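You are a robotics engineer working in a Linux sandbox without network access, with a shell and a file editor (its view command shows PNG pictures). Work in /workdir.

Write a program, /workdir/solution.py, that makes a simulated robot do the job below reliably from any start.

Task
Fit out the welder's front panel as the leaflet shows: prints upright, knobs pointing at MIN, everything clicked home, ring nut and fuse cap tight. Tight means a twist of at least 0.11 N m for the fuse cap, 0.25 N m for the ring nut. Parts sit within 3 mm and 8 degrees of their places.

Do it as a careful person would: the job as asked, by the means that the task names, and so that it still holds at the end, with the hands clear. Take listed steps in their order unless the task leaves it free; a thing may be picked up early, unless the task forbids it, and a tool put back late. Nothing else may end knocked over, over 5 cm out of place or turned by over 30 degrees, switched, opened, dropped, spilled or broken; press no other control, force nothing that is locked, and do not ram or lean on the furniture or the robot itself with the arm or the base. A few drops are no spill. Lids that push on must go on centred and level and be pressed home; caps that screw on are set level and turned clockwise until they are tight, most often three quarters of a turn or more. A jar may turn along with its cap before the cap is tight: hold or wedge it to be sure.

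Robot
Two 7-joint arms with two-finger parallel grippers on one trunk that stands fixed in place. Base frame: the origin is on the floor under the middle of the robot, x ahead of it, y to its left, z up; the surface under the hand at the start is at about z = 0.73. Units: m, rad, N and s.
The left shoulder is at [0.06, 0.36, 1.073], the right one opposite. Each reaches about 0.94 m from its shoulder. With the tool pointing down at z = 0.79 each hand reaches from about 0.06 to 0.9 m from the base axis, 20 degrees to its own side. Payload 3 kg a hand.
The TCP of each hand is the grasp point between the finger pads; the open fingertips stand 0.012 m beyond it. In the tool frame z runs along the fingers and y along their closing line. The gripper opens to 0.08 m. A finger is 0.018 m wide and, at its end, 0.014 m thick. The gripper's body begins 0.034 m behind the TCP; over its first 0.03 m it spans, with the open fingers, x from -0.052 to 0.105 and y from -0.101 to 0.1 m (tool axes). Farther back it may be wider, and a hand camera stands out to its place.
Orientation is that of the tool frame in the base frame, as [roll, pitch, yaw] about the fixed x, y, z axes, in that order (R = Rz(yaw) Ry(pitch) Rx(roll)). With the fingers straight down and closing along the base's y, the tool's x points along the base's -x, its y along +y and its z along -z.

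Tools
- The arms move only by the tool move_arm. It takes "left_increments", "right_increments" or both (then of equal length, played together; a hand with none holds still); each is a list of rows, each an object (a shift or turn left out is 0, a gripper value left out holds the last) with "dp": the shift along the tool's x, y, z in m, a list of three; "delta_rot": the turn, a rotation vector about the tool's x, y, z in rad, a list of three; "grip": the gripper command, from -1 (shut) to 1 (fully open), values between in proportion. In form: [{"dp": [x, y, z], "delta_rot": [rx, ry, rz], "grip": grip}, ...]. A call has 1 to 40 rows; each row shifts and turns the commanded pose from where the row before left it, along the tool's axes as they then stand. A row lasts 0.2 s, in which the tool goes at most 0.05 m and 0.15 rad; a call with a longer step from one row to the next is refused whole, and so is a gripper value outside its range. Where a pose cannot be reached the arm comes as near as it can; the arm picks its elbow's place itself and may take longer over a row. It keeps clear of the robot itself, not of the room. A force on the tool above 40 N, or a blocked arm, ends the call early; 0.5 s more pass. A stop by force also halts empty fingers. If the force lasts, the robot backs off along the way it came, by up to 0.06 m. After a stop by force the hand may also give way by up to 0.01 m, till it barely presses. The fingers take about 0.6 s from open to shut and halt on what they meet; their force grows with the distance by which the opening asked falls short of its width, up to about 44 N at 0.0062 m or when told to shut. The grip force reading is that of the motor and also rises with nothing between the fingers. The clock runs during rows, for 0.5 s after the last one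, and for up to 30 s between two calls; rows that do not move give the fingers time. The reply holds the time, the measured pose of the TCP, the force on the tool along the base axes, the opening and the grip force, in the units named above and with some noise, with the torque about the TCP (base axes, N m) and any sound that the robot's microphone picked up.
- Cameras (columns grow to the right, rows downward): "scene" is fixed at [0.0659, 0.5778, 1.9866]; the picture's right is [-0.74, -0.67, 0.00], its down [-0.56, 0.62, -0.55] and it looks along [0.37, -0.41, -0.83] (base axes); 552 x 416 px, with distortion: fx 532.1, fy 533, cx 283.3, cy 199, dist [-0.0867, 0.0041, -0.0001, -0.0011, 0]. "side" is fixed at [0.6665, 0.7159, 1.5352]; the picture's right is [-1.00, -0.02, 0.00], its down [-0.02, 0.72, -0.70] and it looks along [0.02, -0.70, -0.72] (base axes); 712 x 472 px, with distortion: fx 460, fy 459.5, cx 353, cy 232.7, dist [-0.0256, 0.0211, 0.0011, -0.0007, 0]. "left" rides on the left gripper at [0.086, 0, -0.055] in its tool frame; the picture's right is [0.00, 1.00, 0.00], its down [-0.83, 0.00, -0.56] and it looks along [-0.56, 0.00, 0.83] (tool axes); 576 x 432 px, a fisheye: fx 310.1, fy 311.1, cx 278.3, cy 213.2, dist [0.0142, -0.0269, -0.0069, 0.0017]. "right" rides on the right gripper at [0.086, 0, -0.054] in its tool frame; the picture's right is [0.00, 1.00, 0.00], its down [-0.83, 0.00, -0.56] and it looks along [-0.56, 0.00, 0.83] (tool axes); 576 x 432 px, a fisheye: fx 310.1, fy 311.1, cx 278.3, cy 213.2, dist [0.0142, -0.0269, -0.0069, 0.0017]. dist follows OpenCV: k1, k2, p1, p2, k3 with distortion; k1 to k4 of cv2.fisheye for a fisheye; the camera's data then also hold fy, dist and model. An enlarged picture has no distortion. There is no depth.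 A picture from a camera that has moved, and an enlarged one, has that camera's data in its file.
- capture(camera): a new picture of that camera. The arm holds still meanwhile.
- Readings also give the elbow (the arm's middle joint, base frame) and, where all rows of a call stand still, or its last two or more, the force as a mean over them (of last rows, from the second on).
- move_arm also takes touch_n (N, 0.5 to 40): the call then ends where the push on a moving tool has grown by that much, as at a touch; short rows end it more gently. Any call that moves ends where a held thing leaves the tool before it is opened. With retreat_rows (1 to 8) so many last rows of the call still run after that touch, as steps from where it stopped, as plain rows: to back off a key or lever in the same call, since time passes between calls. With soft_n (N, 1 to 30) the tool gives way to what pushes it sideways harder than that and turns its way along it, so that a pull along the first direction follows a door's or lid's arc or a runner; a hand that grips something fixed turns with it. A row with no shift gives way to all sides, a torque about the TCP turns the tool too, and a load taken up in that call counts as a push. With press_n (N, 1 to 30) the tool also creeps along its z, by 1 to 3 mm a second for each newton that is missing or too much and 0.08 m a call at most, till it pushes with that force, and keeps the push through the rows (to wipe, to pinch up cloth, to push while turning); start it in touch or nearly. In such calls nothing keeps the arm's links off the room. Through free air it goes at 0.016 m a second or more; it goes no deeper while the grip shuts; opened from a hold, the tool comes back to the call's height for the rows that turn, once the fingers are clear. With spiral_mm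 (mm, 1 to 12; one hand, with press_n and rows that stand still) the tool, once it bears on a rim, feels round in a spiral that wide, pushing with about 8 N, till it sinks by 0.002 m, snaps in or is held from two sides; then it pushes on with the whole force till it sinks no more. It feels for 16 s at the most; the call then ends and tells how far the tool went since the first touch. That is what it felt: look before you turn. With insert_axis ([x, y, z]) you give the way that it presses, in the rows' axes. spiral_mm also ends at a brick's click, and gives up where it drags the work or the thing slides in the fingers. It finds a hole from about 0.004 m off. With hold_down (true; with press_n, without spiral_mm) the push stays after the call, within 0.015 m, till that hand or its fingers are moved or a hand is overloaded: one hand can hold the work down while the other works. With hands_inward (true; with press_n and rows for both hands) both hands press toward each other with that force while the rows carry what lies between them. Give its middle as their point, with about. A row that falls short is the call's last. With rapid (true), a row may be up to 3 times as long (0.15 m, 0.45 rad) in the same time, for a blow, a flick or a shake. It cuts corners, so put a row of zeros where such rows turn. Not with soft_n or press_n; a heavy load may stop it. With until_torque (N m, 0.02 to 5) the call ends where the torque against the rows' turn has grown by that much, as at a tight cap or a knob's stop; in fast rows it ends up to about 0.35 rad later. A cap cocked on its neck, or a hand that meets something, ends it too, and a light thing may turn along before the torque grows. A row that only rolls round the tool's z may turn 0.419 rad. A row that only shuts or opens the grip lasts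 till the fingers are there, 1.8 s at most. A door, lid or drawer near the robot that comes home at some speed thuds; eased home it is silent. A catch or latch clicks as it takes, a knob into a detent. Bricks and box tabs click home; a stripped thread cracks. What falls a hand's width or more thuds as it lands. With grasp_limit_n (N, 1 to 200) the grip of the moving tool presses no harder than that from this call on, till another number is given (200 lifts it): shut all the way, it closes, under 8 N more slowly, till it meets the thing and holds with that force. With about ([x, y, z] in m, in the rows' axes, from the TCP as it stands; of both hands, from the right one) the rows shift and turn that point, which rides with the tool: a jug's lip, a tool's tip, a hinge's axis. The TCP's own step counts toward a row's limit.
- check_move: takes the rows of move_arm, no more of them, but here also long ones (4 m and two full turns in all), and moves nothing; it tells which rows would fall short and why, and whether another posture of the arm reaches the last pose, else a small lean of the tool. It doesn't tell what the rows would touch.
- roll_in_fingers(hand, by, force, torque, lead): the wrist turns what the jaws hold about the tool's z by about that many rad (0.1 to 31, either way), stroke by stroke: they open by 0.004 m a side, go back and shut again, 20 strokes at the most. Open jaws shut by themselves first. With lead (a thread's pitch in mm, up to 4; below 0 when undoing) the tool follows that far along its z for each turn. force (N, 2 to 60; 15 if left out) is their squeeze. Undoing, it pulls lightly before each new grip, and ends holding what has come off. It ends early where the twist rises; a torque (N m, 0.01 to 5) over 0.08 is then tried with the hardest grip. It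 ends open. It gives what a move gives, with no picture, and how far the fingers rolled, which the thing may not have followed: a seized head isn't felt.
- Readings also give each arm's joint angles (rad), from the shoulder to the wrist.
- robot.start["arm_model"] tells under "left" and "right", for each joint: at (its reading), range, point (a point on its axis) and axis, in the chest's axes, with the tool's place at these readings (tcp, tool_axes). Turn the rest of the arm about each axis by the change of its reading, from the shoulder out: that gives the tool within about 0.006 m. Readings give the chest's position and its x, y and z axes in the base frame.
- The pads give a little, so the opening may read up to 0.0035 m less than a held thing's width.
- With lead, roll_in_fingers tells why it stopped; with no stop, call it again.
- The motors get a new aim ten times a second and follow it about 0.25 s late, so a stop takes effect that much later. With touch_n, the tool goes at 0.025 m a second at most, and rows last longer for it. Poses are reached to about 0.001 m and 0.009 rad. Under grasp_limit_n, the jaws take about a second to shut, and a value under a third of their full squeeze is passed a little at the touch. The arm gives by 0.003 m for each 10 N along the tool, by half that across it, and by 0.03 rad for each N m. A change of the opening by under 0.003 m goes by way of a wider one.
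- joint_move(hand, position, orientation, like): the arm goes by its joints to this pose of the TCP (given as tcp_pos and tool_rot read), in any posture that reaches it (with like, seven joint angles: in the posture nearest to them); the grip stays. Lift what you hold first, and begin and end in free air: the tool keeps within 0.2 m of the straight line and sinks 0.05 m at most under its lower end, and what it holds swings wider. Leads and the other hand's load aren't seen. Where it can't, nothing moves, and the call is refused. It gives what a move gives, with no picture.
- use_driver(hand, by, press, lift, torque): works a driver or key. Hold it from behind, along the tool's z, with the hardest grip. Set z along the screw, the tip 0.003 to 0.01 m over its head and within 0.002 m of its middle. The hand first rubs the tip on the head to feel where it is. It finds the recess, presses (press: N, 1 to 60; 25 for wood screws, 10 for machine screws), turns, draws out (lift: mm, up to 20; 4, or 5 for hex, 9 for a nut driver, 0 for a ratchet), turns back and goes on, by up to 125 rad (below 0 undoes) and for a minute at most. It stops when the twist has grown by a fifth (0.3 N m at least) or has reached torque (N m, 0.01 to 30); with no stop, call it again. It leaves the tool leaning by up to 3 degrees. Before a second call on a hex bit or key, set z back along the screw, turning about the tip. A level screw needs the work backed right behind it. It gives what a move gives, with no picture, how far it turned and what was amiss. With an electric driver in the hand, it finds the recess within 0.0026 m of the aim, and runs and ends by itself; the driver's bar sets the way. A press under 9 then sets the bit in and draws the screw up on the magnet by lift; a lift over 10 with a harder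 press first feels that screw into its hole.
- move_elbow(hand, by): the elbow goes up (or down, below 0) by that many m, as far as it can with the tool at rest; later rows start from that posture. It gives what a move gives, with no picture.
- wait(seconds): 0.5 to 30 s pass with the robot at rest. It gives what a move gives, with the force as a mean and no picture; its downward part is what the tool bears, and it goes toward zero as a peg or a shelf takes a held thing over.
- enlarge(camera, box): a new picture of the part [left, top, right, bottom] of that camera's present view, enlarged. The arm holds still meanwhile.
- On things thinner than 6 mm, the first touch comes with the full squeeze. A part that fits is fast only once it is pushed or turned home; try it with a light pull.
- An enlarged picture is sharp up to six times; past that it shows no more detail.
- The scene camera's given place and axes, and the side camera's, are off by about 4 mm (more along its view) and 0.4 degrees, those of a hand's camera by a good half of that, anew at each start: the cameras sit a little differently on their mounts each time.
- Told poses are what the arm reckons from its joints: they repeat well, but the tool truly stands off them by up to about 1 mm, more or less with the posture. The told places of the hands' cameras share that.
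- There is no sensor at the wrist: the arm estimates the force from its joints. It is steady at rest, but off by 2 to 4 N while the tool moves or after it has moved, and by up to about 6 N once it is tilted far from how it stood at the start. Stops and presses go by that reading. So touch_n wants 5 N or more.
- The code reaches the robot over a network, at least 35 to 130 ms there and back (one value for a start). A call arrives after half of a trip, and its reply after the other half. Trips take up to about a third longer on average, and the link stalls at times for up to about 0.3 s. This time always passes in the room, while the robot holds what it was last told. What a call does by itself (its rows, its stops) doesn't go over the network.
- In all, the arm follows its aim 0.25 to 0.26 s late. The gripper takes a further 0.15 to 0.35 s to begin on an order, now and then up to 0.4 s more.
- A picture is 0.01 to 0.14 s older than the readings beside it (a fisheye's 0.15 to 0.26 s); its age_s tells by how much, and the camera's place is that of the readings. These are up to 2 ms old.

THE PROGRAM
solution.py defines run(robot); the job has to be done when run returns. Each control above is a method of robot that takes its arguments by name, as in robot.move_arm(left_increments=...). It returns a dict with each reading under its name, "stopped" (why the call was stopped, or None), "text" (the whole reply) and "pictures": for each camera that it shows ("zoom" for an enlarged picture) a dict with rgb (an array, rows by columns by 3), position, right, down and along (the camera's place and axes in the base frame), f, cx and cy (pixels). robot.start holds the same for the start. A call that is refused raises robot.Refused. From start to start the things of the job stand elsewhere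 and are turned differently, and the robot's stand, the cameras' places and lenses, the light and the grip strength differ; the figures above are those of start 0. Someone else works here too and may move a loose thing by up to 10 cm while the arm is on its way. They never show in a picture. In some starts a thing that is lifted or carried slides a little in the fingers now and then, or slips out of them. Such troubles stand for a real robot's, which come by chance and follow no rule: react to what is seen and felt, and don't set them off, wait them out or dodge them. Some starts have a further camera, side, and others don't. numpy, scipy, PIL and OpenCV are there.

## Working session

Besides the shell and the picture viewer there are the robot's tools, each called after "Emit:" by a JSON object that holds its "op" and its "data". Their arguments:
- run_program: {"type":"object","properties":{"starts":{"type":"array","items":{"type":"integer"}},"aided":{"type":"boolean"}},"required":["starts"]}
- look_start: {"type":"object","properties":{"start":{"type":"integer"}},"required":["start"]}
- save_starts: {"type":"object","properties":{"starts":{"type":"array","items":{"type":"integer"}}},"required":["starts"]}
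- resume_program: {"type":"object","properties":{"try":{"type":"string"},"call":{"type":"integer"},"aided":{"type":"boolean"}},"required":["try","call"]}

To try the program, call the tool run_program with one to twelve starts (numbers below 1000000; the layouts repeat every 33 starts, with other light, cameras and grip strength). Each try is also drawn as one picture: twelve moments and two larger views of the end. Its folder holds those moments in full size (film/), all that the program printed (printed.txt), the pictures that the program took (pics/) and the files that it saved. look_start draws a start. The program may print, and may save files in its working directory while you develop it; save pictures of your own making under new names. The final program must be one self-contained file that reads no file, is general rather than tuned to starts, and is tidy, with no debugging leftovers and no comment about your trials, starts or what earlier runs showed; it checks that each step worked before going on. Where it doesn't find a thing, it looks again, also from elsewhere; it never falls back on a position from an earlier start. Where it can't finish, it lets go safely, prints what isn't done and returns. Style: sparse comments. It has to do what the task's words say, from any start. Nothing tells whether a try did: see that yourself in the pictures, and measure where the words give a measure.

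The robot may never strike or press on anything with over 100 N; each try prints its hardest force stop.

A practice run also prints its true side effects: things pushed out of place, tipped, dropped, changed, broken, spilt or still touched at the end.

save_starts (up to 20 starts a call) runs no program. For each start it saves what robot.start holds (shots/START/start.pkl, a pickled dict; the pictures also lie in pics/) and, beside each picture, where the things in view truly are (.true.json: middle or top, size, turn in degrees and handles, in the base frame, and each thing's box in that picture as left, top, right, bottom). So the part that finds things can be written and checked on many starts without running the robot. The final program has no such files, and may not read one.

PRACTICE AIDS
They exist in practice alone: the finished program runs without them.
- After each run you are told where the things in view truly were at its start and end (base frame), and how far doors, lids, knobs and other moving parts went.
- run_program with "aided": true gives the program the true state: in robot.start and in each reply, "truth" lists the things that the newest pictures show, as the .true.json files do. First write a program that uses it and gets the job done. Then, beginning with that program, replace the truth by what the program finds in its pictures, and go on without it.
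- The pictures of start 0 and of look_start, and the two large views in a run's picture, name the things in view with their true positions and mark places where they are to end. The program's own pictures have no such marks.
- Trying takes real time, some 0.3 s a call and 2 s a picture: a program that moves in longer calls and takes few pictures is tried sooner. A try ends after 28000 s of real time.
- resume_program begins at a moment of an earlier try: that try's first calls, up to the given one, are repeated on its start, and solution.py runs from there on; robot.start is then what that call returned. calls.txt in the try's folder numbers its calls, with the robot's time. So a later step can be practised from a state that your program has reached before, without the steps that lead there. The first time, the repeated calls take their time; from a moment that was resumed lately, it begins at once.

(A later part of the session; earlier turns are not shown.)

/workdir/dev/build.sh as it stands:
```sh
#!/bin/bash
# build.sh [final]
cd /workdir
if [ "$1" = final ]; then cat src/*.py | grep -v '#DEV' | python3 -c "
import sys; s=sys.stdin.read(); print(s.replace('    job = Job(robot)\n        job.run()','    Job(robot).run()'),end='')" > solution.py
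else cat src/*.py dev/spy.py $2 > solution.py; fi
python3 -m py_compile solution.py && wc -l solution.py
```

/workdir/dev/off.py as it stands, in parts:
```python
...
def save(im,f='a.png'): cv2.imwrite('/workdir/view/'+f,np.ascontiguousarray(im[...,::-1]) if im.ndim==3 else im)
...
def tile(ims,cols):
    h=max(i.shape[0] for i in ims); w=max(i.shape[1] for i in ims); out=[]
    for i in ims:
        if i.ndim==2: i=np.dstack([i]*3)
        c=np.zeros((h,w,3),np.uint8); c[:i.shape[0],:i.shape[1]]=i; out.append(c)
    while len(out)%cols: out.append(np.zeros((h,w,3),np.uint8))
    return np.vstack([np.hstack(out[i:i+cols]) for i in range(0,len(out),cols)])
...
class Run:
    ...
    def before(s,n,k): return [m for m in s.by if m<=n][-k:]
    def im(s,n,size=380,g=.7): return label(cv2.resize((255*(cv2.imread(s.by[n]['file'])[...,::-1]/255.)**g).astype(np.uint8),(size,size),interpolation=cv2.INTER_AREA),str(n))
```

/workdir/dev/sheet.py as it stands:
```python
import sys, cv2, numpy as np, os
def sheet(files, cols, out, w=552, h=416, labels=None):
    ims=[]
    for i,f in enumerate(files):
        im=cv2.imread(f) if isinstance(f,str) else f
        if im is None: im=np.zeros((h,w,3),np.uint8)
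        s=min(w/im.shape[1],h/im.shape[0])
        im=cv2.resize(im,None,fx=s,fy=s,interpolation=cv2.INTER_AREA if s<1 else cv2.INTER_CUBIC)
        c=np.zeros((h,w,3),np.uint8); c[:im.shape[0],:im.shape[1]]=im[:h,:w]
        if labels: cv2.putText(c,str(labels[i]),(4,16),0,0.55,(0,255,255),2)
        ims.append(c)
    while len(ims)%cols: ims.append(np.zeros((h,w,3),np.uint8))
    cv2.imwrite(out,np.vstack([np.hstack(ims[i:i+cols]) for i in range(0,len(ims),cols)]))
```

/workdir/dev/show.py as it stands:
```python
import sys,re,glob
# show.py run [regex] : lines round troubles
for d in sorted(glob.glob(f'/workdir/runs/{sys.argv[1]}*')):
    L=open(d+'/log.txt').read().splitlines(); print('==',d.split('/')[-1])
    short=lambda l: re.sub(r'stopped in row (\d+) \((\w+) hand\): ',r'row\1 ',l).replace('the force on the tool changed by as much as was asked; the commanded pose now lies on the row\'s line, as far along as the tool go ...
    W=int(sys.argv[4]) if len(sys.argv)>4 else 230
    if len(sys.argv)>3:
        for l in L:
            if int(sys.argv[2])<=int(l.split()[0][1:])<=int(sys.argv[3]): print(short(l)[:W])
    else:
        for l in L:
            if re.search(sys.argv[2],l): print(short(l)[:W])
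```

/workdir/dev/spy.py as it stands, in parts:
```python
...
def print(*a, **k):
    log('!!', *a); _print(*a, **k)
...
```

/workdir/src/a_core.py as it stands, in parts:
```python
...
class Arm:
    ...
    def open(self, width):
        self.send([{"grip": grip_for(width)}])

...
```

```bash
cd /workdir; sed -n 290,560p src/g_job.py; cat dev/spy.py
```

```text
        guess = part.guess
        view = self.zoom(arm, part.middle, part.shape.radius + LOOK_MARGIN + 0.004)
        *earlier, last = fine_patches([part], [*guess.views, view], part.middle, self.bench)
        alone = refine([last], guess.shape, guess.pose, np.eye(6)[:2], [3 * MM])
        here, there = (agreement([last], guess.shape, pose) for pose in (guess.pose, alone))
        log('last look', describe(Guess(part, guess.shape, guess.pose, [last])), f'bare {last.bare(guess.shape, guess.pose):.2f} there {there:.2f} alone', (alone - guess.pose)[:3, 3] * 1000) #DEV
        if (last.bare(guess.shape, guess.pose) > 0.3 and here < 0.3
                or np.linalg.norm((alone - guess.pose)[:3, 3]) > 3.5 * MM and there > max(here + 0.15, 0.4)):
            raise Trouble(f"the {part.name} has moved")
        if here > 0.5 * guess.agreement:
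            freedoms = freedoms_of(guess.shape, guess.pose, guess.upright)
            part.pose = refine([last] * len(earlier) + earlier, guess.shape, guess.pose, freedoms, [0.7 * MM])
        if guess.upright and part.shape.dial:
            part.pose = part.pose @ frame(rotation=yawed(print_turn(part.shape, part.pose, [*guess.views, view])))
            log('turned', describe(Guess(part, guess.shape, part.pose))) #DEV

    def take(self, arm, part, plan):
        grip = part.pose @ plan.grip
        back = way_up(grip)
        if not self.travel(arm, shifted(grip, HOVER * back), self.room(part), opening=plan.opening, pause=2):
            self.failures.append((arm.name, grip))
            self.park(arm)
            raise Trouble(f"the arm does not get to the {part.name}")
        self.last_look(arm, part)
        grip = part.pose @ plan.grip
        self.failures.append((arm.name, grip))
        arm.settle(shifted(grip, 0.7 * HOVER * back))
        if not arm.ease(grip) or not arm.settle(grip):
            log('blocked', (arm.pose - grip)[:3, 3] * 1000, arm.reply['stopped']) #DEV
            arm.move(shifted(arm.pose, HOVER * back), step=0.01)
            raise Trouble(f"the fingers do not get to the {part.name}")
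        arm.shut(15 if part.shape is FUSE else 200)
        log('grip', f'{arm.opening * 1000:.1f} of {plan.width * 1000:.1f}', arm.reply[arm.name + '_force']) #DEV
        least, most = (-4.5 * MM, 2 * MM) if plan.final else (-max(0.35 * plan.width, 4.5 * MM), 9 * MM)
        if not max(plan.width + least, 2.5 * MM) < arm.opening < plan.width + most:
            self.let_go(arm, plan.opening)
            raise Trouble(f"the fingers missed the {part.name}")
        self.failures.pop()
        self.forget(part.middle, 0.6 * part.shape.radius)
        self.guesses = [guess for guess in self.guesses if guess.part is not part or not guess.views]
        arm.loaded, part.pose, part.guess, part.just_moved = True, None, None, False
        if not self.on_thread(arm, part, plan):
            arm.move(shifted(grip, HOVER * back), step=0.012)
            self.check_held(arm, part)

    def on_thread(self, arm, part, plan):
        """Whether a part that screws on is so far down that it must not be pulled."""
        off = (arm.pose @ inverse(plan.hold) - part.target(self.panels[arm.name]))[:3, 3]
        return bool(part.thread) and np.linalg.norm(off[:2]) < 5 * MM and off[2] < part.entry - part.seat - 4.5 * MM

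    def expect(self, part, pose):
        """Notes where a part has just been left."""
        self.guesses += [Guess(other, other.shape, pose) for other in self.parts
                         if other is part or other.twin_of(part) and not other.mounted]
        self.assign()

    def check_held(self, arm, part):
        if arm.reply["stopped"]:
            arm.rest()
        part.last_seen = arm.pose[:3, 3]
        if arm.opening < 2.5 * MM:
            arm.loaded, target = False, part.target(self.panel)
            if np.linalg.norm((target[:3, 3] - part.last_seen)[:2]) < 0.025:
                self.expect(part, raised(target, part.entry - part.seat))
            raise Trouble(f"the {part.name} slipped out of the fingers")

    def carry(self, arm, part, goal):
        for _ in range(2):
            arrived = self.travel(arm, goal, self.room())
            self.check_held(arm, part)
            if arrived:
                return
        raise Trouble(f"the {part.name} cannot be carried there")

    def let_go(self, arm, opening):
        arm.open(max(opening, arm.opening + 4 * MM))
        arm.loaded = False
        arm.move(shifted(arm.pose, HOVER * way_up(arm.pose)), step=0.012, pause=2)

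    def put_down(self, arm, part, plan):
        down = plan.goal @ plan.hold
        self.carry(arm, part, raised(down, 0.025))
        arm.ease(raised(down, 0.3 * MM), 6)
        self.check_held(arm, part)
        pose = arm.pose @ inverse(plan.hold)
        log('put down', (arm.pose - down)[:3, 3] * 1000, arm.reply['stopped']) #DEV
        self.let_go(arm, plan.release)
        part.just_moved = True
        if tilt_of(pose) < 40 * DEG:
            pose = resting(part.shape, yawed(lean_and_yaw(pose[:3, :3])[1]), pose[:2, 3], TABLE_Z)
        self.expect(part, pose)

    def put_aside(self, arm, part, plan):
        """Frees the hand of a part that could not be brought to its goal."""
        room = self.room()
        try:
            if arm.ease(raised(arm.pose, 0.02), 15) and set_down(plan, part.shape, plan.goal[:3, :3], room,
                                                                 room.free_spots(3)):
                self.put_down(arm, part, plan)
        except (Trouble, self.robot.Refused) as trouble:
            print(trouble)
        if arm.loaded:
            arm.ease(raised(arm.pose, TABLE_Z - arm.pose[2, 3]), 6)
            part.last_seen = arm.pose[:3, 3]
            self.let_go(arm, plan.opening)

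    # ------------------------------------------------------------ mounting

    def insert(self, arm, part, plan):
        """Feels the part into its hole."""
        seat, depth = plan.goal @ plan.hold, part.entry - part.seat
        above = raised(seat, self.panels[arm.name][2, 3] + part.entry + 4 * MM - plan.goal[2, 3])
        pressing = {"insert_axis": (-seat[2, :3]).tolist(), "press_n": 25 if part.clicks else 12}
        if self.on_thread(arm, part, plan):
            arm.send([{}] * 10, **pressing)
            return
        self.carry(arm, part, raised(above, 0.022))
        arm.settle(raised(above, 0.022))
        self.zoom(arm, apply(arm.pose @ inverse(plan.hold), part.shape.middle), part.shape.radius + 0.012) #DEV
        log('in hand', part.name, truth_in_hand(part, arm.pose @ inverse(plan.hold))) #DEV
        # Feeling about in a hole that a loose part has already found would only drag it askew.
        loose = not (part.clicks or part.thread or part.shape is FUSE)
        for spiral in [{}] * loose + [{"spiral_mm": 3}, {"spiral_mm": 6}]:
            arm.heard = ""
            if arm.ease(above):
                arm.settle(above)
            self.check_held(arm, part)
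            arm.send([{}] * 10, **spiral, **pressing)
            why = str(arm.reply['stopped'])[-130:-43] #DEV
            self.check_held(arm, part)
            log('insert', spiral.get('spiral_mm'), (arm.pose - seat)[:3, 3] * 1000, arm.heard, f'{arm.opening * 1000:.1f}', arm.reply[arm.name + '_force'], why) #DEV
            entered = arm.pose[2, 3] - seat[2, 3] < (depth - 4.5 * MM if spiral else 3 * MM)
            if part.clicks and entered and "snap" not in arm.heard:
                arm.send([{}] * 8, **pressing | {"press_n": 30})
                log('press', (arm.pose - seat)[:3, 3] * 1000, arm.heard) #DEV
            if "snap" in arm.heard or entered and not part.clicks:
                return
            if not arm.ease(raised(arm.pose, above[2, 3] + 3 * MM - arm.pose[2, 3]), 15 if part.thread else 35):
                if part.thread:
                    return
        raise Trouble(f"the {part.name} does not go in")

    def screw(self, arm, part, plan):
        """Turns the part till it is tight. If its thread has not caught properly, it is taken off again."""
        lead, travel, torque = part.thread
        seat, rolled = plan.goal @ plan.hold, 0
        if not arm.near(seat, 2.5 * MM, 0.03):
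            arm.open(arm.opening + 6 * MM)
            arm.ease(seat)
        for _ in range(4):
            reply = arm.roll(12, lead, torque=torque)
            log('roll', reply['fingers rolled'], reply['stopped'], reply.get('heard'), arm.pose[:3, 3]) #DEV
            rolled += abs(reply["fingers rolled"])
            if "torque" in (reply["stopped"] or ""):
                if rolled > 0.6 * 2 * math.pi * travel / lead:
                    return
                break
        arm.roll(-min(rolled + 3, 30), -lead)
        arm.shut(200)
        self.check_held(arm, part)
        raise Trouble(f"the {part.name} does not get tight")

    def press_home(self, arm, part, plan):
        """Presses on the part's top with the fingertips; returns how far it stands above its seat."""
        rotation = (plan.goal @ plan.hold)[:3, :3]
        edge = (np.clip(-0.09 * rotation[2, 0], -9 * MM, 9 * MM), 0, 12 * MM)
        top = apply(part.target(self.panels[arm.name]), 2 * part.shape.middle)
        touching = frame(top - rotation @ edge, rotation)
        arm.move(raised(touching, 0.02), opening=max(plan.width - 0.024, 0), pause=5)
        arm.ease(raised(touching, -5 * MM), 8)
        high = arm.pose[2, 3] - touching[2, 3]
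        log('top', f'{high * 1000:.1f}', arm.reply[arm.name + '_force']) #DEV
        arm.move(raised(touching, HOVER), step=0.012, opening=plan.release, pause=4)
        return high

    def mount(self, arm, part, plan):
        self.insert(arm, part, plan)
        if part.thread:
            self.screw(arm, part, plan)
        self.let_go(arm, 0 if part.thread else plan.release)
        pose, fault = part.target(self.panel), None
        if not (part.clicks or part.thread) and abs(self.press_home(arm, part, plan)) > 2.5 * MM:
            fault = "is not seated"
        elif part.shape.dial and not part.thread:
            view = self.zoom(arm, apply(pose, 2 * part.shape.middle), 0.025)
            log('turn', f'{print_turn(part.shape, pose, [view]) / DEG:.0f}', (_truth(part) or {}).get('yaw')) #DEV
            if abs(print_turn(part.shape, pose, [view])) > 6.5 * DEG:
                fault = "is not straight"
        if fault:
            self.expect(part, pose)
            raise Trouble(f"the {part.name} {fault}")
        log('mounted', part.name) #DEV
        part.pose, part.mounted = raised(pose, -part.thread[1] * MM if part.thread else 0), True
        self.bench.add(part)
        self.assign()

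    def handle(self, part):
        """Takes the part and mounts it, or brings it to where that will be possible."""
        self.find(part)
        plan = self.choose(part)
        if plan is None:
            part.guess.views = None
            raise Trouble(f"there is no way to take the {part.name}")
        arm = self.use(plan.hand)
        try:
            self.take(arm, part, plan)
            (self.mount if plan.final else self.put_down)(arm, part, plan)
        except (Trouble, self.robot.Refused):
            if arm.loaded:
                self.put_aside(arm, part, plan)
            elif part.guess is not None:
                part.guess.views = None
            raise

    def fit(self, part):
        troubles = []
        for _ in range(14):
            try:
                self.handle(part)
            except (Trouble, self.robot.Refused) as trouble:
                print(trouble)
                troubles.append(str(trouble))
                if troubles.count(troubles[-1]) > (0 if "no way" in troubles[-1] or "not to be found" in troubles[-1] else 2): #DEV
                    break #DEV
            if part.mounted:
                return True
        return False

    def run(self):
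        try:
            self.locate_panel()
            self.survey(self.first_views)
            for part in self.parts:
                if not self.fit(part):
                    print(f"not done: the {part.name}") #DEV
                    continue #DEV
                    break
        except (Trouble, self.robot.Refused) as trouble:
            print(trouble)
        for arm in self.arms.values():
            self.park(arm)
        missing = [part.name for part in self.parts if not part.mounted]
        print("not done: " + ", ".join(missing) if missing else "the panel is fitted out")


def run(robot):
    robot = Spy(robot) #DEV
    job = Job(robot)
    robot.job = job #DEV
    try: #DEV
        job.run()
    except Exception as e: #DEV
        import traceback; log('CRASH', traceback.format_exc()); _print('CRASH', repr(e)[:200]) #DEV
    finally: #DEV
        robot.finish() #DEV


# ---- development only
import time as _time, pickle as _pickle
DEBUG = {}
TRUTH = {}
_LOG = []
_T0 = _time.time()
_SPY = []
_print = print
np.set_printoptions(precision=4, suppress=True, linewidth=200)
def _fmt(a):
    if isinstance(a, np.ndarray): return '[' + ' '.join(f'{x:.1f}' if np.abs(a).max() > 1.3 or a.size > 3 or np.abs(a).max() < .3 and 0 else f'{x:.4g}' for x in np.round(a.ravel(), 4)) + ']'
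    if isinstance(a, (list, tuple)): return '[' + ', '.join(map(_fmt, a)) + ']'
    if isinstance(a, float): return f'{a:.4g}'
    return str(a)
def log(*a):
    _LOG.append(f'#{_SPY[0].n if _SPY else 0} ' + ' '.join(map(_fmt, a)))
    try: open('log.txt', 'a').write(_LOG[-1] + '\n') if _SPY else None
    except Exception: pass
def print(*a, **k):
    log('!!', *a); _print(*a, **k)
def _truth(part):
    return TRUTH.get('panel fuse' if part.name == 'fuse' else part.name)
def describe(g):
    t = _truth(g.part); s = f'{g.agreement * 100:.0f}/{g.colour * 100:.0f}/w{g.worth:.0f}'
    tl = tilt_of(g.pose) / DEG
    m = apply(g.pose, g.part.shape.middle)
    if t is None: return s + f'@{m[0]:.3f},{m[1]:.3f}' + (f',T{tl:.0f}' if tl > .5 else '')
    e = (m - t['centre']) * 1000
    s += f' e{e[0]:.1f},{e[1]:.1f}' + (f',z{e[2]:.1f}' if abs(e[2]) > 1 else '') if np.linalg.norm(e) < 20 else f' FAR@{m[0]:.3f},{m[1]:.3f}'
    if tl > .5 or t['tilt']: s += f" T{tl:.0f}/{t['tilt']}"
    elif g.shape.turned: s += f" y{wrap(lean_and_yaw(g.pose[:3, :3])[1] - t['yaw'] * DEG) / DEG:.1f}"
    return s
def truth_in_hand(part, pose):
    t = _truth(part)
    if t is None: return ''
    return (np.array(t['centre']) - apply(pose, part.shape.middle)) * 1000, 'tilt', t['tilt'], 'yaw', t['yaw']
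class Spy:
    def __init__(s, robot):
        s.r, s.n, s.start, s.Refused, s.pics = robot, 0, robot.start, robot.Refused, []
        s.elbow = s.j4 = 0; s.joints = []; _SPY.append(s); s.take(robot.start); s.last = robot.start
    def take(s, r):
        for t in r.get('truth') or []: TRUTH[t['name']] = t
    def __getattr__(s, name):
        f = getattr(s.r, name)
        def call(**k):
            r = f(**k); s.n += 1
            if name in ('capture', 'enlarge'):
                s.take(r); h = k['camera']
                if h in HANDS:
                    a = s.job.arms[h]
                    s.pics.append(dict(n=s.n, hand=h, kind=name, pose=a.pose, opening=a.opening, correction=a.correction.copy(), tones=list(a.mat_tones)[-40:], truth={t['name']: t for t in r.get('truth') or []}))
            elif name != 'check_move':
                s.last = r
                if 'right_elbow' in r:
                    s.joints.append((s.n, r['left_joint angles'], r['right_joint angles'], r['right_elbow'], [r[h + k] for h in HANDS for k in ('_tcp_pos', '_tool_rot')])); s.elbow = min(s.elbow, r['right_elbow'][1]); s.j4 = max(s.j4, r['right_joint angles'][3], r['left_joint angles'][3])
                if name in ('joint_move', 'move_elbow'): log('  .', name, k['hand'], np.round(r[k['hand'] + '_joint angles'], 2).tolist())
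                if r.get('heard') and 'spiral_mm' not in k or r['stopped'] and 'spiral_mm' not in k and name == 'move_arm': log('  .', name, r.get('heard'), r['stopped'], [np.round(r[h + '_tcp_pos'], 3).tolist() for h in HANDS if h + '_increments' in k])
            return r
        return call
    def finish(s):
        job = s.job
        try:
            _pickle.dump(dict(pics=s.pics, joints=s.joints, panel=job.panel, panels=job.panels, bench={k: (v.astype(np.float16) if k == 'floor' and 0 else v) for k, v in vars(job.bench).items()}), open('data.pkl', 'wb'))
        except Exception as e: _print('dump', e)
        _print(f"elbow {s.elbow:.3f} wall {job.bench.right if job.bench else 0:.3f} j4 {s.j4:.2f} calls {s.n} clock {s.last['clock']:.0f} real {_time.time() - _T0:.0f}")
```

```bash
cd /workdir; cat dev/off.py dev/reg.py dev/ed.py dev/x2.py dev/drops.py; cat /tmp/a8.py
```

```text
import sys,glob,json,pickle,os
import numpy as np,cv2
cv2.setNumThreads(1)
sys.path.insert(0,'/workdir/dev')
from sheet import sheet
for f in sorted(glob.glob('/workdir/src/*.py')): exec(compile(open(f).read(),f,'exec'))
exec(open('/workdir/dev/spy.py').read()); print=_print
np.set_printoptions(precision=3,suppress=True,linewidth=170)
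def loadpic(f):
    c=json.load(open(f[:-4]+'.json')); c['rgb']=cv2.imread(f)[:,:,::-1].copy(); return c
def files(run): return sorted(glob.glob(f'/workdir/runs/{run}/pics/*.png'),key=lambda f:int(f.split('/')[-1].split('_')[0]))
MOUNT=frame([0.086,0,-0.0545],np.array([[0,1,0],[-0.8277,0,-0.5612],[-0.5612,0,0.8277]]).T)
class Fake:
    def __init__(s,name): s.name=name; s.correction=np.zeros(6); s.opening=.08; s.mat_tones=[]
def survey(start):
    run=f'011_start{start}'; log=pickle.load(open(f'/workdir/runs/{run}/log.pkl','rb'))
    fs=[f for f in files(run) if not f.split('/')[-1].startswith('000')]
    V=[];truth={}; arms={h:Fake(h) for h in HANDS}
    for f,r in zip(fs,log):
        h=f.split('_')[-1][:-4]; a=arms[h]
        p=loadpic(f); a.pose=camera_frame(p)@inverse(MOUNT)
        V.append(View(p,a)); truth.update({t['name']:t for t in r['truth']})
    return V,truth
STARTS=[33,35,37,38,39,50,51,52,53,57,59,60]
def save(im,f='a.png'): cv2.imwrite('/workdir/view/'+f,np.ascontiguousarray(im[...,::-1]) if im.ndim==3 else im)
def up(im): return np.ascontiguousarray(im[::-1,::-1])
def tile(ims,cols):
    h=max(i.shape[0] for i in ims); w=max(i.shape[1] for i in ims); out=[]
    for i in ims:
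        if i.ndim==2: i=np.dstack([i]*3)
        c=np.zeros((h,w,3),np.uint8); c[:i.shape[0],:i.shape[1]]=i; out.append(c)
    while len(out)%cols: out.append(np.zeros((h,w,3),np.uint8))
    return np.vstack([np.hstack(out[i:i+cols]) for i in range(0,len(out),cols)])
HE0={'right':np.array([1.65,-3.15,-0.39,-1.61,1.36,-2.65])/1000,'left':np.array([1.12,-0.52,-5.34,-2.14,-1.06,0.71])/1000}
def mkview(f,h,opening=.08,he=None,hues=None):
    a=Fake(h); p=loadpic(f); a.pose=camera_frame(p)@inverse(MOUNT); a.opening=opening
    if he is not None: a.correction=he
    if hues is not None: a.mat_hues=list(hues)
    return View(p,a)
def overlay(v,shape,pose,size=300,rad=None,g=.7):
    c=apply(pose,shape.middle); d=v.position-c; d/=np.linalg.norm(d); x=np.cross(v.pose[:3,1],d); x/=np.linalg.norm(x)
    plane=frame(c,np.column_stack([x,np.cross(d,x),d])); rad=rad or shape.radius*1.35
    p=Patch(v,plane,rad,rad*2/size); off=(np.indices(p.seen.shape)[::-1]-p.half)*p.cell
    im,ok=v.resample(v.rgb,apply(plane,np.dstack([*off,0*off[0]]))); im=(255*(im/255.)**g).astype(np.uint8); im[~ok,0]=np.minimum(im[~ok,0].astype(int)+40,255)
    L=p.render(shape,pose); e=(L!=np.roll(L,1,0))|(L!=np.roll(L,1,1)); im[e]=(255,0,255); return im[:size,:size][:,::-1].copy()
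def label(im,t,y=14): im=np.ascontiguousarray(im); cv2.putText(im,t,(3,y),0,.45,(255,255,0),1,cv2.LINE_AA); return im
PARTS={p.name:p for p in leaflet_steps()}; PARTS['panel fuse']=PARTS['fuse']
def truepose(t): return frame([*t['centre'][:2],t['foot_top_z'][0]],yawed(t['yaw']*DEG))
class Run:
    def __init__(s,run):
        s.dir=glob.glob(f'/workdir/runs/{run}*')[0]; d=pickle.load(open(s.dir+'/data.pkl','rb')); s.__dict__.update(d)
        fs=[f for f in files(s.dir.split('/')[-1]) if not f.split('/')[-1].startswith('000')]
        assert len(fs)==len(s.pics),(len(fs),len(s.pics))
        s.by={p['n']:dict(p,file=f) for p,f in zip(s.pics,fs)}
        s.B=Bench.__new__(Bench); s.B.pose=s.panel; s.B.taken=np.zeros(BENCH.shape,bool); s.B.__dict__.update(d['bench'])
    def view(s,n):
        p=s.by[n]; a=Fake(p['hand']); a.pose=p['pose']; a.opening=p['opening']; a.correction=p['correction']; a.mat_tones=list(p['tones']) if 'tones' in p else [np.r_[4.45,p['hues']]]*9
        return View(loadpic(p['file']),a)
    def before(s,n,k): return [m for m in s.by if m<=n][-k:]
    def im(s,n,size=380,g=.7): return label(cv2.resize((255*(cv2.imread(s.by[n]['file'])[...,::-1]/255.)**g).astype(np.uint8),(size,size),interpolation=cv2.INTER_AREA),str(n))
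# reg.py 'run glob' 'part regex' [half]: replays recorded inspections
exec(open('/workdir/dev/off.py').read())
import re
ds=sorted(glob.glob('/workdir/runs/'+sys.argv[1]+'*'))
if len(sys.argv)>3: ds=ds[int(sys.argv[3])::2]
for d in ds:
    if not os.path.exists(d+'/data.pkl'): continue
    R=Run(d.split('/')[-1])
    for l in open(d+'/log.txt'):
        m=re.match(r'#(\d+) inspect (.*?) (left|right) (\d) (.*)',l)
        if not m or not re.search(sys.argv[2],m[2]): continue
        ns=R.before(int(m[1]),int(m[4])); part=PARTS[m[2]]
        TRUTH.clear()
        for n in ns: TRUTH.update(R.by[n]['truth'])
        t=_truth(part)
        if not t: continue
        V=[R.view(n) for n in ns]
        xy=np.array(t['centre'][:2])+(.001,-.001)
        if np.abs(V[0].project(np.array(t['centre']))/V[0].rgb.shape[1::-1]-.5).max()>.3: continue
        G=sorted(close_guesses([part],V,xy,R.B,{}),key=lambda g:-g.worth)
        ok=G and abs(tilt_of(G[0].pose)/DEG-t['tilt'])<12 and np.linalg.norm(G[0].middle-t['centre'])<.004
        old=m[5].split(', ')[0].split(':')[-1].strip(']')
        print('ok ' if ok else 'BAD',d[-12:],m[1],m[2],'|',' ; '.join(describe(g) for g in G[:2]),'| was',old,flush=True)
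A,B,C,D,E_,F,G=['/workdir/src/'+x for x in 'a_core.py b_view.py c_bench.py d_parts.py e_find.py f_plan.py g_job.py'.split()]
def sub(f,a,b):
    s=open(f).read(); assert s.count(a)==1,(f,a,s.count(a)); open(f,'w').write(s.replace(a,b))
def between(f,a,b,new):
    "replace from the start of a up to (not including) b"
    s=open(f).read(); assert s.count(a)==1,(f,a,s.count(a)); i=s.index(a); j=s.index(b,i+len(a)) if b else len(s); open(f,'w').write(s[:i]+new+s[j:])

# ---- forced drops
DROP_P = 0.36
_carry = Job.carry
def carry(self, arm, part, goal):
    if not hasattr(self, 'rng'):
        self.rng = np.random.default_rng(int(self.robot.start['pictures']['scene']['rgb'].sum()) + DROP_SEED); self.dropped = set()
    if part.name not in self.dropped:
        self.dropped.add(part.name)
        if self.rng.random() < DROP_P * (1.6 if part.shape is FUSE else 1):
            path = path_through(arm.name, [arm.pose, *self.route(arm.name, arm.pose, goal, self.room())], 0.04)
            k = int(self.rng.integers(1, len(path)))
            if k > 2: arm.move(*path[1:k - 1], leeway=(self.bench.left if arm.name == 'left' else -self.bench.right) - 0.105)
            rows = Arm.rows([arm.pose] + path[max(k - 1, 1):k + 2]) or [{}]
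            rows[0]['grip'] = grip_for(arm.opening + 0.014)
            arm.send(rows); arm.rest(); arm.shut(200)
            log('DROP', part.name, arm.pose[:3, 3])
            self.check_held(arm, part)
    return _carry(self, arm, part, goal)
Job.carry = carry
DROP_SEED = 0
# drops.py 'run glob' [all]: each slip, where the part came to rest and how it went on
import sys,re,glob,pickle,numpy as np
tot=ok=0
for d in sorted(glob.glob('/workdir/runs/'+sys.argv[1]+'*')):
    try: D=pickle.load(open(d+'/data.pkl','rb'))
    except Exception: continue
    L=open(d+'/log.txt').read().splitlines(); P=D['panel']; fl=D['bench']
    ev=[(int(l.split()[0][1:]),l.split(' ',1)[1]) for l in L if l[0]=='#' and ' ' in l]
    for i,(n,l) in enumerate(ev):
        m=re.match(r'!! the (.*) slipped',l)
        if not m: continue
        name=m[1]; tn='panel fuse' if name=='fuse' else name
        rest=[x for x in ev[i+1:] if x[1] in (f'mounted {name}',f'!! not done: the {name}') or x[1].startswith(f'!! the {name} slipped')]
        end=rest[0] if rest else (9999,'?')
        ts=[p['truth'][tn] for p in D['pics'] if p['n']>n and tn in p['truth']]
        t=ts[0] if ts else None; where=''
        if t:
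            c=np.array(t['centre']); loc=(np.linalg.inv(P)@np.r_[c,1])[:3]*1000; cell=tuple(np.clip(np.round((c[:2]-(.2,-.9))/.002).astype(int),0,(499,849)))
            where=('panel' if fl['panel'][cell] else 'jig' if fl['jig'][cell] else 'board' if fl['boards'][cell] else 'mat')+f" {t['centre']} T{t['tilt']} loc {loc.round()[:2]}"
        tr=[x[1][3:].replace('the '+name,'').strip() for x in ev[i+1:] if x[0]<=end[0] and x[1].startswith('!!') and x!=end]
        good='mounted' in end[1] or 'slipped' in end[1]; tot+=1; ok+=good
        if not good or tr or len(sys.argv)>2: print(d[-12:],f'#{n}-{end[0]}',name,'OK ' if good else 'BAD',where,tr)
print(ok,'of',tot)
exec(open('/workdir/dev/off.py').read())
R=Run('025_start162'); part=PARTS['overheat lens']
ns=R.before(426,3); V=[R.view(n) for n in ns]; t=R.by[426]['truth'][part.name]; TRUTH[part.name]=t; print(t)
xy=np.array(t['centre'][:2])
for bench in (R.B,):
    fine=fine_patches([part],V,np.array(t['centre']),bench)
    best=max((free_guess(part,fine,resting(part.shape,yawed(a*DEG)@turn([0,80*DEG,0]),xy,PANEL_Z),(1.5*MM,.6*MM)) for a in range(0,360,45)),key=lambda g:g.score)
    print(describe(best),best.score,[round(p.seen.mean(),2) for p in fine])
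    for p in fine:
        L=p.render(best.shape,best.pose); print([(m,round(float(p.evidence(m)[L==i+1].sum()),0),round((L==i+1).sum()*.0625)) for i,m in enumerate(best.shape.materials)])
print(R.B.height(xy+disc(0.012, 0, 7)[:, :2]))
print([describe(g) for g in close_guesses([part],V,xy+(-.0036,.0038),R.B,{})])
ims=[overlay(v,part.shape,best.pose,300,.035) for v in V]
for m in ('shade','steel','yellow'): ims.append(cv2.resize(np.uint8(np.clip(fine[0].evidence(m)*16*127+128,0,255)),(300,300)))
save(tile(ims,6))
```

```bash
cd /workdir; dev/build.sh dev; python3 dev/drops.py 025 | cut -c1-220 | head -70; df -h /workdir | tail -1; free -m
```

```text
2327 solution.py
025_start135 #548-777 fuse BAD mat [0.598, -0.239, 0.746] T0 loc [169. -62.] ['is not to be found']
025_start140 #350-428 ready lens OK  mat [0.418, -0.024, 0.738] T80 loc [ -46. -242.] ['not done:']
025_start140 #428-428 ready lens BAD mat [0.41, -0.02, 0.738] T80 loc [ -50. -250.] []
025_start140 #704-869 fuse BAD board [0.536, -0.343, 0.764] T28 loc [ 273. -124.] ['is not to be found']
025_start144 #115-170 amp meter BAD panel [0.7, -0.03, 0.784] T81 loc [-40.  41.] ['is not to be found']
025_start144 #293-553 overheat lens BAD panel [0.619, -0.135, 0.785] T0 loc [ 65. -40.] []
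025_start144 #567-632 insulating bush BAD mat [0.451, -0.175, 0.741] T180 loc [ 105. -208.] ['has moved', 'has moved', 'the fingers missed', 'the fingers missed', 'has moved']
025_start157 #388-437 insulating bush BAD mat [0.528, -0.468, 0.741] T180 loc [ 298. -233.] ['has moved', 'has moved', 'the fingers missed', 'has moved']
025_start157 #727-934 minus terminal BAD mat [0.488, 0.07, 0.745] T180 loc [-240. -272.] []
025_start158 #200-481 ready lens BAD mat [0.461, -0.121, 0.738] T80 loc [ 150. -199.] []
025_start158 #716-817 ring nut OK  board [0.712, -0.277, 0.765] T0 loc [307.  52.] ['has moved']
025_start160 #635-963 fuse BAD jig [0.651, -0.172, 0.754] T11 loc [152. -59.] ['has moved', 'is not to be found']
025_start162 #361-444 overheat lens BAD panel [0.676, -0.138, 0.778] T80 loc [68. 16.] ['is not to be found']
025_start162 #590-761 fuse BAD board [0.577, -0.265, 0.77] T0 loc [195. -83.] ['is not to be found']
025_start163 #587-847 minus terminal BAD mat [0.387, 0.054, 0.745] T180 loc [-125. -273.] []
025_start164 #274-372 ready lens OK  mat [0.38, -0.376, 0.738] T80 loc [ 406. -282.] ['has moved']
025_start164 #422-538 insulating bush OK  panel [0.604, 0.008, 0.791] T0 loc [ 22. -57.] ['the fingers do not get to']
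025_start164 #667-817 ring nut BAD mat [0.473, -0.007, 0.741] T180 loc [  37. -188.] ['does not get tight', 'does not get tight', 'does not get tight']
025_start164 #860-1092 fuse BAD board [0.571, -0.201, 0.757] T90 loc [231. -91.] ['there is no way to take']
43 of 58
/dev/vda        252G  5.1G   77G   7% /
               total        used        free      shared  buff/cache   available
Mem:            3984         365        3399          13         453        3619
Swap:              0           0           0
```

```bash
cd /workdir; python3 dev/show.py 025_start144 100 175 250; echo; python3 dev/show.py 025_start144 560 640 250
```

```text
== 025_start144
#104 last look 76/76/w1252 e-0.3,1.2 y-0.0 bare 0.05 there 0.87 alone [-0.3757 -1.113 0]
#109 grip 48.1 of 49.0 [2.4, 0.1, 0.9]
#115 DROP amp meter [0.7159 -0.0418 0.8649]
#115 !! the amp meter slipped out of the fingers
#119 inspect amp meter right 2 []
#129 search amm:NONE gar:86/97/w1227 e-1.7,-0.5 y0.4 por:73/98/w947 e-1.4,-0.5 y-0.8 rel:51/85/w121 e0.2,-1.9 ovl:63/93/w180 e-0.4,-0.9 inb:96/96/w1325 e-0.8,-0.2 toc:86/98/w1298 e-0.3,-0.0 y5.1 rin:78/78/w1495 e0.8,-0.9 fuf:NONE fuc:64/56/w258 e0.6,
#152   . joint_move left [-0.16, -0.44, 0.13, 2.19, 0.06, 1.4, -0.05]
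#170 search amm:NONE gar:86/97/w1231 e-1.4,-0.8 y-0.1 por:73/98/w994 e-1.0,-0.6 y0.0 rel:54/86/w140 e0.0,-1.5 ovl:65/93/w188 e-0.3,-0.3 inb:94/93/w1141 e-0.5,-0.2 toc:85/98/w1287 e-0.2,-0.1 y25.2 rin:78/77/w1461 e0.8,-1.1 fuf:NONE fuc:67/60/w310 e0.5
#170 !! the amp meter is not to be found
#170 !! not done: the amp meter

== 025_start144
#560 last look 98/97/w1547 e-1.8,0.1 bare 0.00 there 0.99 alone [0.4211 0.0482 0]
#563 grip 37.8 of 38.0 [-0.6, 1.6, 0.4]
#567 DROP insulating bush [0.4917 -0.1148 0.8652]
#567 !! the insulating bush slipped out of the fingers
#569   . joint_move left [-0.16, -0.45, 0.13, 2.19, 0.06, 1.39, -0.05]
#577 search amm:NONE ovl:79/65/w275 e0.7,0.7 T74/81 inb:59/58/w342 e-0.0,0.1 T0/180 toc:86/98/w1300 e-0.2,0.1 y-8.6 rin:78/78/w1467 e0.8,-1.5 fuf:NONE fuc:68/61/w321 e0.0,-0.7 y0.9 plt:80/85/w1048 e-1.3,-0.4 mit:60/96/w618 e-1.0,0.1 vok:70/98/w567 e-
#581   . joint_move right [-0.16, -0.44, 0.13, 2.19, 0.06, 1.39, -0.05]
#586 inspect insulating bush left 2 [insulating bush:59/59/w977 e-1.2,1.3 T0/180]
#587 plan insulating bush left final 0.4 pitch 0 at [0.0 0.0 28.0] w 38 open 50 rel 50 goal [0.5985 -0.1019 0.7652] tilt 0
#589 last look 49/49/w200 e-1.2,1.3 T0/180 bare 0.22 there 0.75 alone [0.4 4.2 0.0]
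#589 !! the insulating bush has moved
#593 inspect insulating bush left 2 [insulating bush:60/60/w1028 e-1.3,1.6 T0/180]
#594 plan insulating bush left final 0.4 pitch 0 at [0.0 0.0 28.0] w 38 open 50 rel 50 goal [0.5985 -0.1019 0.7652] tilt 0
#596 last look 51/50/w212 e-1.3,1.6 T0/180 bare 0.21 there 0.75 alone [0.4 3.8 0.0]
#596 !! the insulating bush has moved
#600 inspect insulating bush left 2 [insulating bush:60/59/w1004 e-1.4,1.7 T0/180]
#601 plan insulating bush left final 0.4 pitch 0 at [0.0 0.0 28.0] w 38 open 50 rel 50 goal [0.5985 -0.1019 0.7652] tilt 0
#603 last look 56/55/w281 e-1.4,1.7 T0/180 bare 0.19 there 0.76 alone [0.3 3.1 0.0]
#609 grip 29.4 of 38.0 [1, -0.1, -0.5]
#611 !! the fingers missed the insulating bush
#615 inspect insulating bush left 2 [insulating bush:58/58/w950 e-3.0,2.1 T0/180]
#616 plan insulating bush left final 0.4 pitch 0 at [0.0 0.0 28.0] w 38 open 50 rel 50 goal [0.5985 -0.1019 0.7652] tilt 0
#618 last look 56/55/w283 e-3.0,2.1 T0/180 bare 0.19 there 0.76 alone [-0.9 3.1 0.0]
#623 grip 29.4 of 38.0 [0.8, 0.3, -1.6]
#625 !! the fingers missed the insulating bush
#629 inspect insulating bush left 2 [insulating bush:59/59/w964 e-2.1,2.0 T0/180]
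#630 plan insulating bush left final 0.4 pitch 0 at [0.0 0.0 28.0] w 38 open 50 rel 50 goal [0.5985 -0.1019 0.7652] tilt 0
#632 last look 51/51/w217 e-2.1,2.0 T0/180 bare 0.21 there 0.75 alone [2.0 3.0 0.0]
#632 !! the insulating bush has moved
#632 !! not done: the insulating bush
#638 inspect torch connector right 2 [torch connector:32/32/w165 e0.2,0.2 y-5.4, torch connector:36/36/w99 e0.5,0.0,z2.1 T157/0, torch connector:35/35/w94 e0.4,-0.1,z2.4 T157/0]
#639 plan torch connector right final 0.3 pitch 0 at [0.0 0.0 36.0] w 26 open 38 rel 38 goal [0.6 -0.1019 0.7697] tilt 0
```

```bash
cd /workdir; python3 dev/show.py 025_start162 355 450 250; echo;  python3 dev/show.py 025_start162 585 770 250
```

```text
== 025_start162
#356 grip 15.6 of 16.5 [-0.5, -0.9, 0.7]
#361 DROP overheat lens [0.6758 -0.1697 0.8269]
#361 !! the overheat lens slipped out of the fingers
#365 inspect overheat lens right 2 []
#376 search ovl:18/44/w9 e-0.5,0.9 T69/80 inb:96/95/w1127 e-0.0,0.2 toc:76/85/w1047 e-0.2,-0.3 y-41.0 rin:88/87/w1937 e0.2,-0.2 fuf:NONE fuc:81/64/w401 e0.2,0.1 y1.7 plt:76/81/w736 e0.5,-0.7 mit:46/96/w365 e0.4,-0.9 vok:75/89/w539 e0.2,-1.4,z-2.9 y0.
#380   . joint_move right [-0.16, -0.44, 0.13, 2.19, 0.06, 1.4, -0.06]
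#400   . joint_move left [-0.17, -0.45, 0.14, 2.19, 0.06, 1.4, -0.05]
#418 search ovl:37/71/w46 e-3.6,3.8,z1.6 T80/80 inb:96/95/w1146 e-0.0,0.1 toc:77/86/w1078 e-0.2,-0.3 y-41.0 rin:88/87/w1950 e0.3,-0.3 fuf:NONE fuc:81/65/w411 e0.5,0.2 y0.9 plt:76/82/w724 e0.5,-0.2 mit:53/96/w496 e-0.2,-1.3 vok:73/94/w483 e-0.1,-1.0,z
#426 inspect overheat lens right 3 []
#433 inspect overheat lens right 3 []
#437   . joint_move right [-0.16, -0.45, 0.13, 2.19, 0.05, 1.39, -0.05]
#444 inspect overheat lens left 3 []
#444 !! the overheat lens is not to be found
#444 !! not done: the overheat lens
#449 inspect insulating bush left 2 [insulating bush:99/98/w4244 e0.5,-1.0]
#450 plan insulating bush left final 0.4 pitch 0 at [0.0 0.0 28.0] w 38 open 50 rel 50 goal [0.6004 -0.1024 0.7656] tilt 0

== 025_start162
#585 grip 5.3 of 5.3 [-0.7, 0.1, 0.7]
#590 DROP fuse [0.5935 -0.2109 0.8659]
#590 !! the fuse slipped out of the fingers
#597 fuse [0.5935 -0.2109] [0/33/w0 FAR@0.611,-0.192, -2/29/w0 FAR@0.567,-0.194, 0/33/w0 FAR@0.707,-0.327 T82/0, -43/-39/w0 FAR@0.620,-0.312, -3/-5/w0 FAR@0.661,-0.162 T109/0, 0/33/w0 FAR@0.704,-0.091]
#605 fuse [0.634 -0.357] [1/12/w0 FAR@0.578,-0.257, -18/-36/w0 FAR@0.583,-0.422, -13/19/w0 FAR@0.595,-0.268]
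#614 fuse [0.648 0.229] [14/-7/w0 FAR@0.572,0.225, 37/19/w17 FAR@0.574,0.145, -2/-25/w0 FAR@0.583,0.243]
#616   . joint_move left [-0.15, -0.45, 0.13, 2.19, 0.05, 1.39, -0.05]
#623 fuse [0.5935 -0.3809] [-100/-51/w0 FAR@0.480,-0.494, -100/-53/w0 FAR@0.471,-0.261, 11/57/w13 FAR@0.577,-0.409, -21/14/w0 FAR@0.579,-0.411 T169/0]
#632 fuse [0.5935 -0.0409] [-64/-34/w0 FAR@0.545,-0.149, -63/-31/w0 FAR@0.546,-0.124, 23/66/w74 FAR@0.662,0.067 T82/0, 0/33/w0 FAR@0.707,0.070 T90/0]
#636   . joint_move right [-0.16, -0.45, 0.13, 2.19, 0.06, 1.39, -0.05]
#643 inspect fuse left 3 []
#645   . joint_move left [-0.16, -0.44, 0.13, 2.19, 0.06, 1.4, -0.05]
#652 fuse [0.4235 -0.2109] [0/28/w0 FAR@0.540,-0.330, -100/-83/w0 FAR@0.468,-0.301, 23/1/w1 FAR@0.546,-0.266 T29/0, 0/34/w0 FAR@0.555,-0.324 T55/0]
#661 fuse [0.7635 -0.2109] [-55/-11/w0 FAR@0.753,-0.222, -78/-63/w0 FAR@0.728,-0.261, -96/-81/w0 FAR@0.693,-0.287, -100/-84/w0 FAR@0.704,-0.306, -30/-44/w0 FAR@0.668,-0.193, -43/-57/w0 FAR@0.666,-0.188]
#671 fuse [0.4235 -0.3809] [0/33/w0 FAR@0.548,-0.426, -34/-42/w0 FAR@0.539,-0.449, -44/-38/w0 FAR@0.546,-0.428 T120/0, -44/-21/w0 FAR@0.566,-0.412 T29/0]
#680 fuse [0.4235 -0.0409] [-27/32/w0 FAR@0.538,0.074, -99/-82/w0 FAR@0.529,-0.014]
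#688 fuse [0.7635 -0.3809] [0/33/w0 FAR@0.727,-0.427 T92/0, 0/33/w0 FAR@0.731,-0.407 T91/0, 0/33/w0 FAR@0.643,-0.246, 0/33/w0 FAR@0.663,-0.245, 0/33/w0 FAR@0.878,-0.274, 0/33/w0 FAR@0.867,-0.233]
#696 fuse [0.7635 -0.0409] [0/33/w0 FAR@0.752,-0.073 T93/0, 0/33/w0 FAR@0.745,-0.049 T107/0, 8/-10/w0 FAR@0.845,-0.069 T28/0, 12/7/w1 FAR@0.840,0.060 T82/0, 0/33/w0 FAR@0.643,0.077 T90/0, 0/34/w0 FAR@0.663,0.079]
#705 fuse [0.5935 0.1291] [-39/1/w0 FAR@0.563,0.083, -3/6/w0 FAR@0.563,0.059, -69/-66/w0 FAR@0.714,0.155, -38/-13/w0 FAR@0.558,0.145 T85/0, 0/33/w0 FAR@0.772,0.030, -39/-24/w0 FAR@0.705,0.079 T49/0]
#707   . joint_move left [-0.16, -0.44, 0.13, 2.19, 0.05, 1.39, -0.05]
#715 fuse [0.5935 -0.5509] [0/33/w0 FAR@0.480,-0.439 T90/0, 0/33/w0 FAR@0.560,-0.453 T87/0, 0/33/w0 FAR@0.704,-0.425 T158/0, -56/-58/w0 FAR@0.542,-0.454 T175/0]
#722 fuse [0.4235 0.1291] [-31/-40/w0 FAR@0.431,0.086, -42/-33/w0 FAR@0.443,0.101]
#729 fuse [0.7635 0.1291] [0/33/w0 FAR@0.727,0.129 T94/0, 0/33/w0 FAR@0.749,0.059, 1/34/w0 FAR@0.650,0.244 T87/0, -65/-45/w0 FAR@0.695,0.127, -75/-36/w0 FAR@0.651,0.030, -81/-49/w0 FAR@0.673,0.019]
#731   . joint_move left [-0.16, -0.45, 0.13, 2.19, 0.06, 1.39, -0.05]
#738 fuse [0.4235 -0.5509] [0/33/w0 FAR@0.541,-0.441 T87/0, 0/33/w0 FAR@0.362,-0.390 T90/0, 85/65/w187 FAR@0.531,-0.441 T112/0]
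#744 inspect fuse right 3 []
#752 fuse [0.7635 -0.5509] [0/33/w0 FAR@0.709,-0.443 T79/0, 0/33/w0 FAR@0.668,-0.471 T94/0, 0/33/w0 FAR@0.668,-0.397 T91/0, 0/34/w0 FAR@0.649,-0.437 T87/0, 0/33/w0 FAR@0.809,-0.691]
#761 inspect fuse right 3 []
#761 !! the fuse is not to be found
#761 !! not done: the fuse
```

```bash
cd /workdir; export OMP_NUM_THREADS=1; cat > /tmp/b1.py <<'E'
exec(open('/workdir/dev/off.py').read())
R=Run('025_start144'); R2=Run('025_start162')
ims=[R.im(n,380) for n in R.before(119,2)+R.before(129,2)]+[R2.im(n,380) for n in R2.before(426,3)+R2.before(376,1)]
save(tile(ims,4))
print(R.by[119]['truth']['amp meter'])
E
rm -f view/a.png; python3 /tmp/b1.py
```

```text
{'name': 'amp meter', 'centre': [0.7, -0.03, 0.784], 'size': [0.049, 0.03, 0.024], 'yaw': -74.0, 'tilt': 81, 'foot_top_z': [0.768, 0.801]}
```

View /workdir/view/a.png

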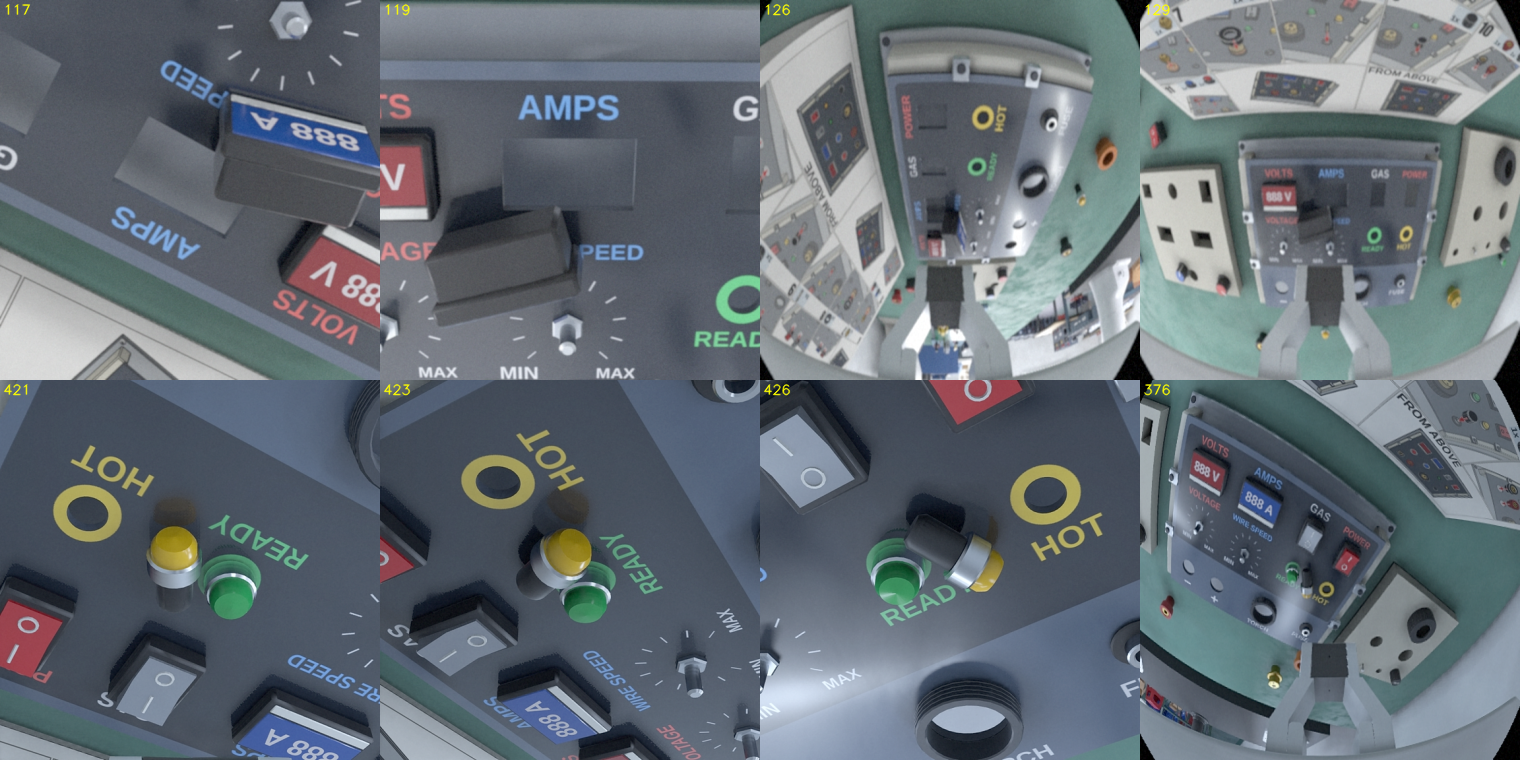

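```bash
cd /workdir; for r in 01 020 021 022 023 024; do python3 dev/drops.py $r all 2>/dev/null | cut -c1-200; done; ls runs | wc -l; grep -l slipped runs/0{1,2}*/printed.txt | wc -l; ls -d runs/0{1,2}* | cut -d/ -f2 | cut -c1-3 | uniq -c
```

```text
/014_start34 #255-9999 torch connector BAD mat [0.524, 0.081, 0.747] T69 loc [-102. -136.] []
/014_start39 #146-9999 amp meter BAD mat [0.462, 0.016, 0.742] T0 loc [ -86. -198.] ['the insulating bush does not go in', 'the voltage knob has moved', 'the voltage knob has moved', 'the voltage knob
/014_start53 #103-9999 amp meter BAD mat [0.495, 0.193, 0.742] T0 loc [-313. -215.] ['the fingers do not get to the speed knob']
/015_start39 #126-9999 power rocker BAD mat [0.797, 0.233, 0.745] T0 loc [-303.  137.] ['the voltage knob slipped out of the fingers', 'there is no way to take the voltage knob']
/015_start39 #197-9999 voltage knob BAD mat [0.468, 0.192, 0.739] T180 loc [-262. -192.] ['there is no way to take']
/015_start52 #125-9999 gas rocker BAD mat [0.803, 0.196, 0.742] T82 loc [-364.   95.] ['the fingers do not get to', 'the fingers do not get to', 'the fingers do not get to the voltage knob']
/016_start75 #95-9999 volt meter BAD mat [0.796, 0.267, 0.742] T0 loc [-337.  137.] ['the arm does not get to the gas rocker', 'the fingers do not get to the power rocker', 'the power rocker slipped o
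/016_start75 #234-9999 power rocker BAD panel [0.559, -0.171, 0.785] T0 loc [ 101. -100.] ['the ring nut slipped out of the fingers', 'the ring nut cannot be carried there', 'the ring nut is not to be
/016_start75 #397-479 ring nut BAD panel [0.6, -0.102, 0.791] T0 loc [ 32. -59.] ['cannot be carried there', 'is not to be found']
/016_start82 #424-9999 plus terminal BAD mat [0.513, 0.344, 0.745] T0 loc [-414. -145.] []
0 of 10
0 of 0
0 of 0
0 of 0
023_start128 #545-626 speed knob OK  mat [0.444, 0.072, 0.739] T180 loc [-142. -216.] []
1 of 1
0 of 0
85
20
      1 010
     12 011
      2 012
      1 013
      4 014
      8 015
     12 016
      1 017
      1 018
      1 019
      1 021
      1 022
     12 023
      1 024
     12 025
      1 026
```

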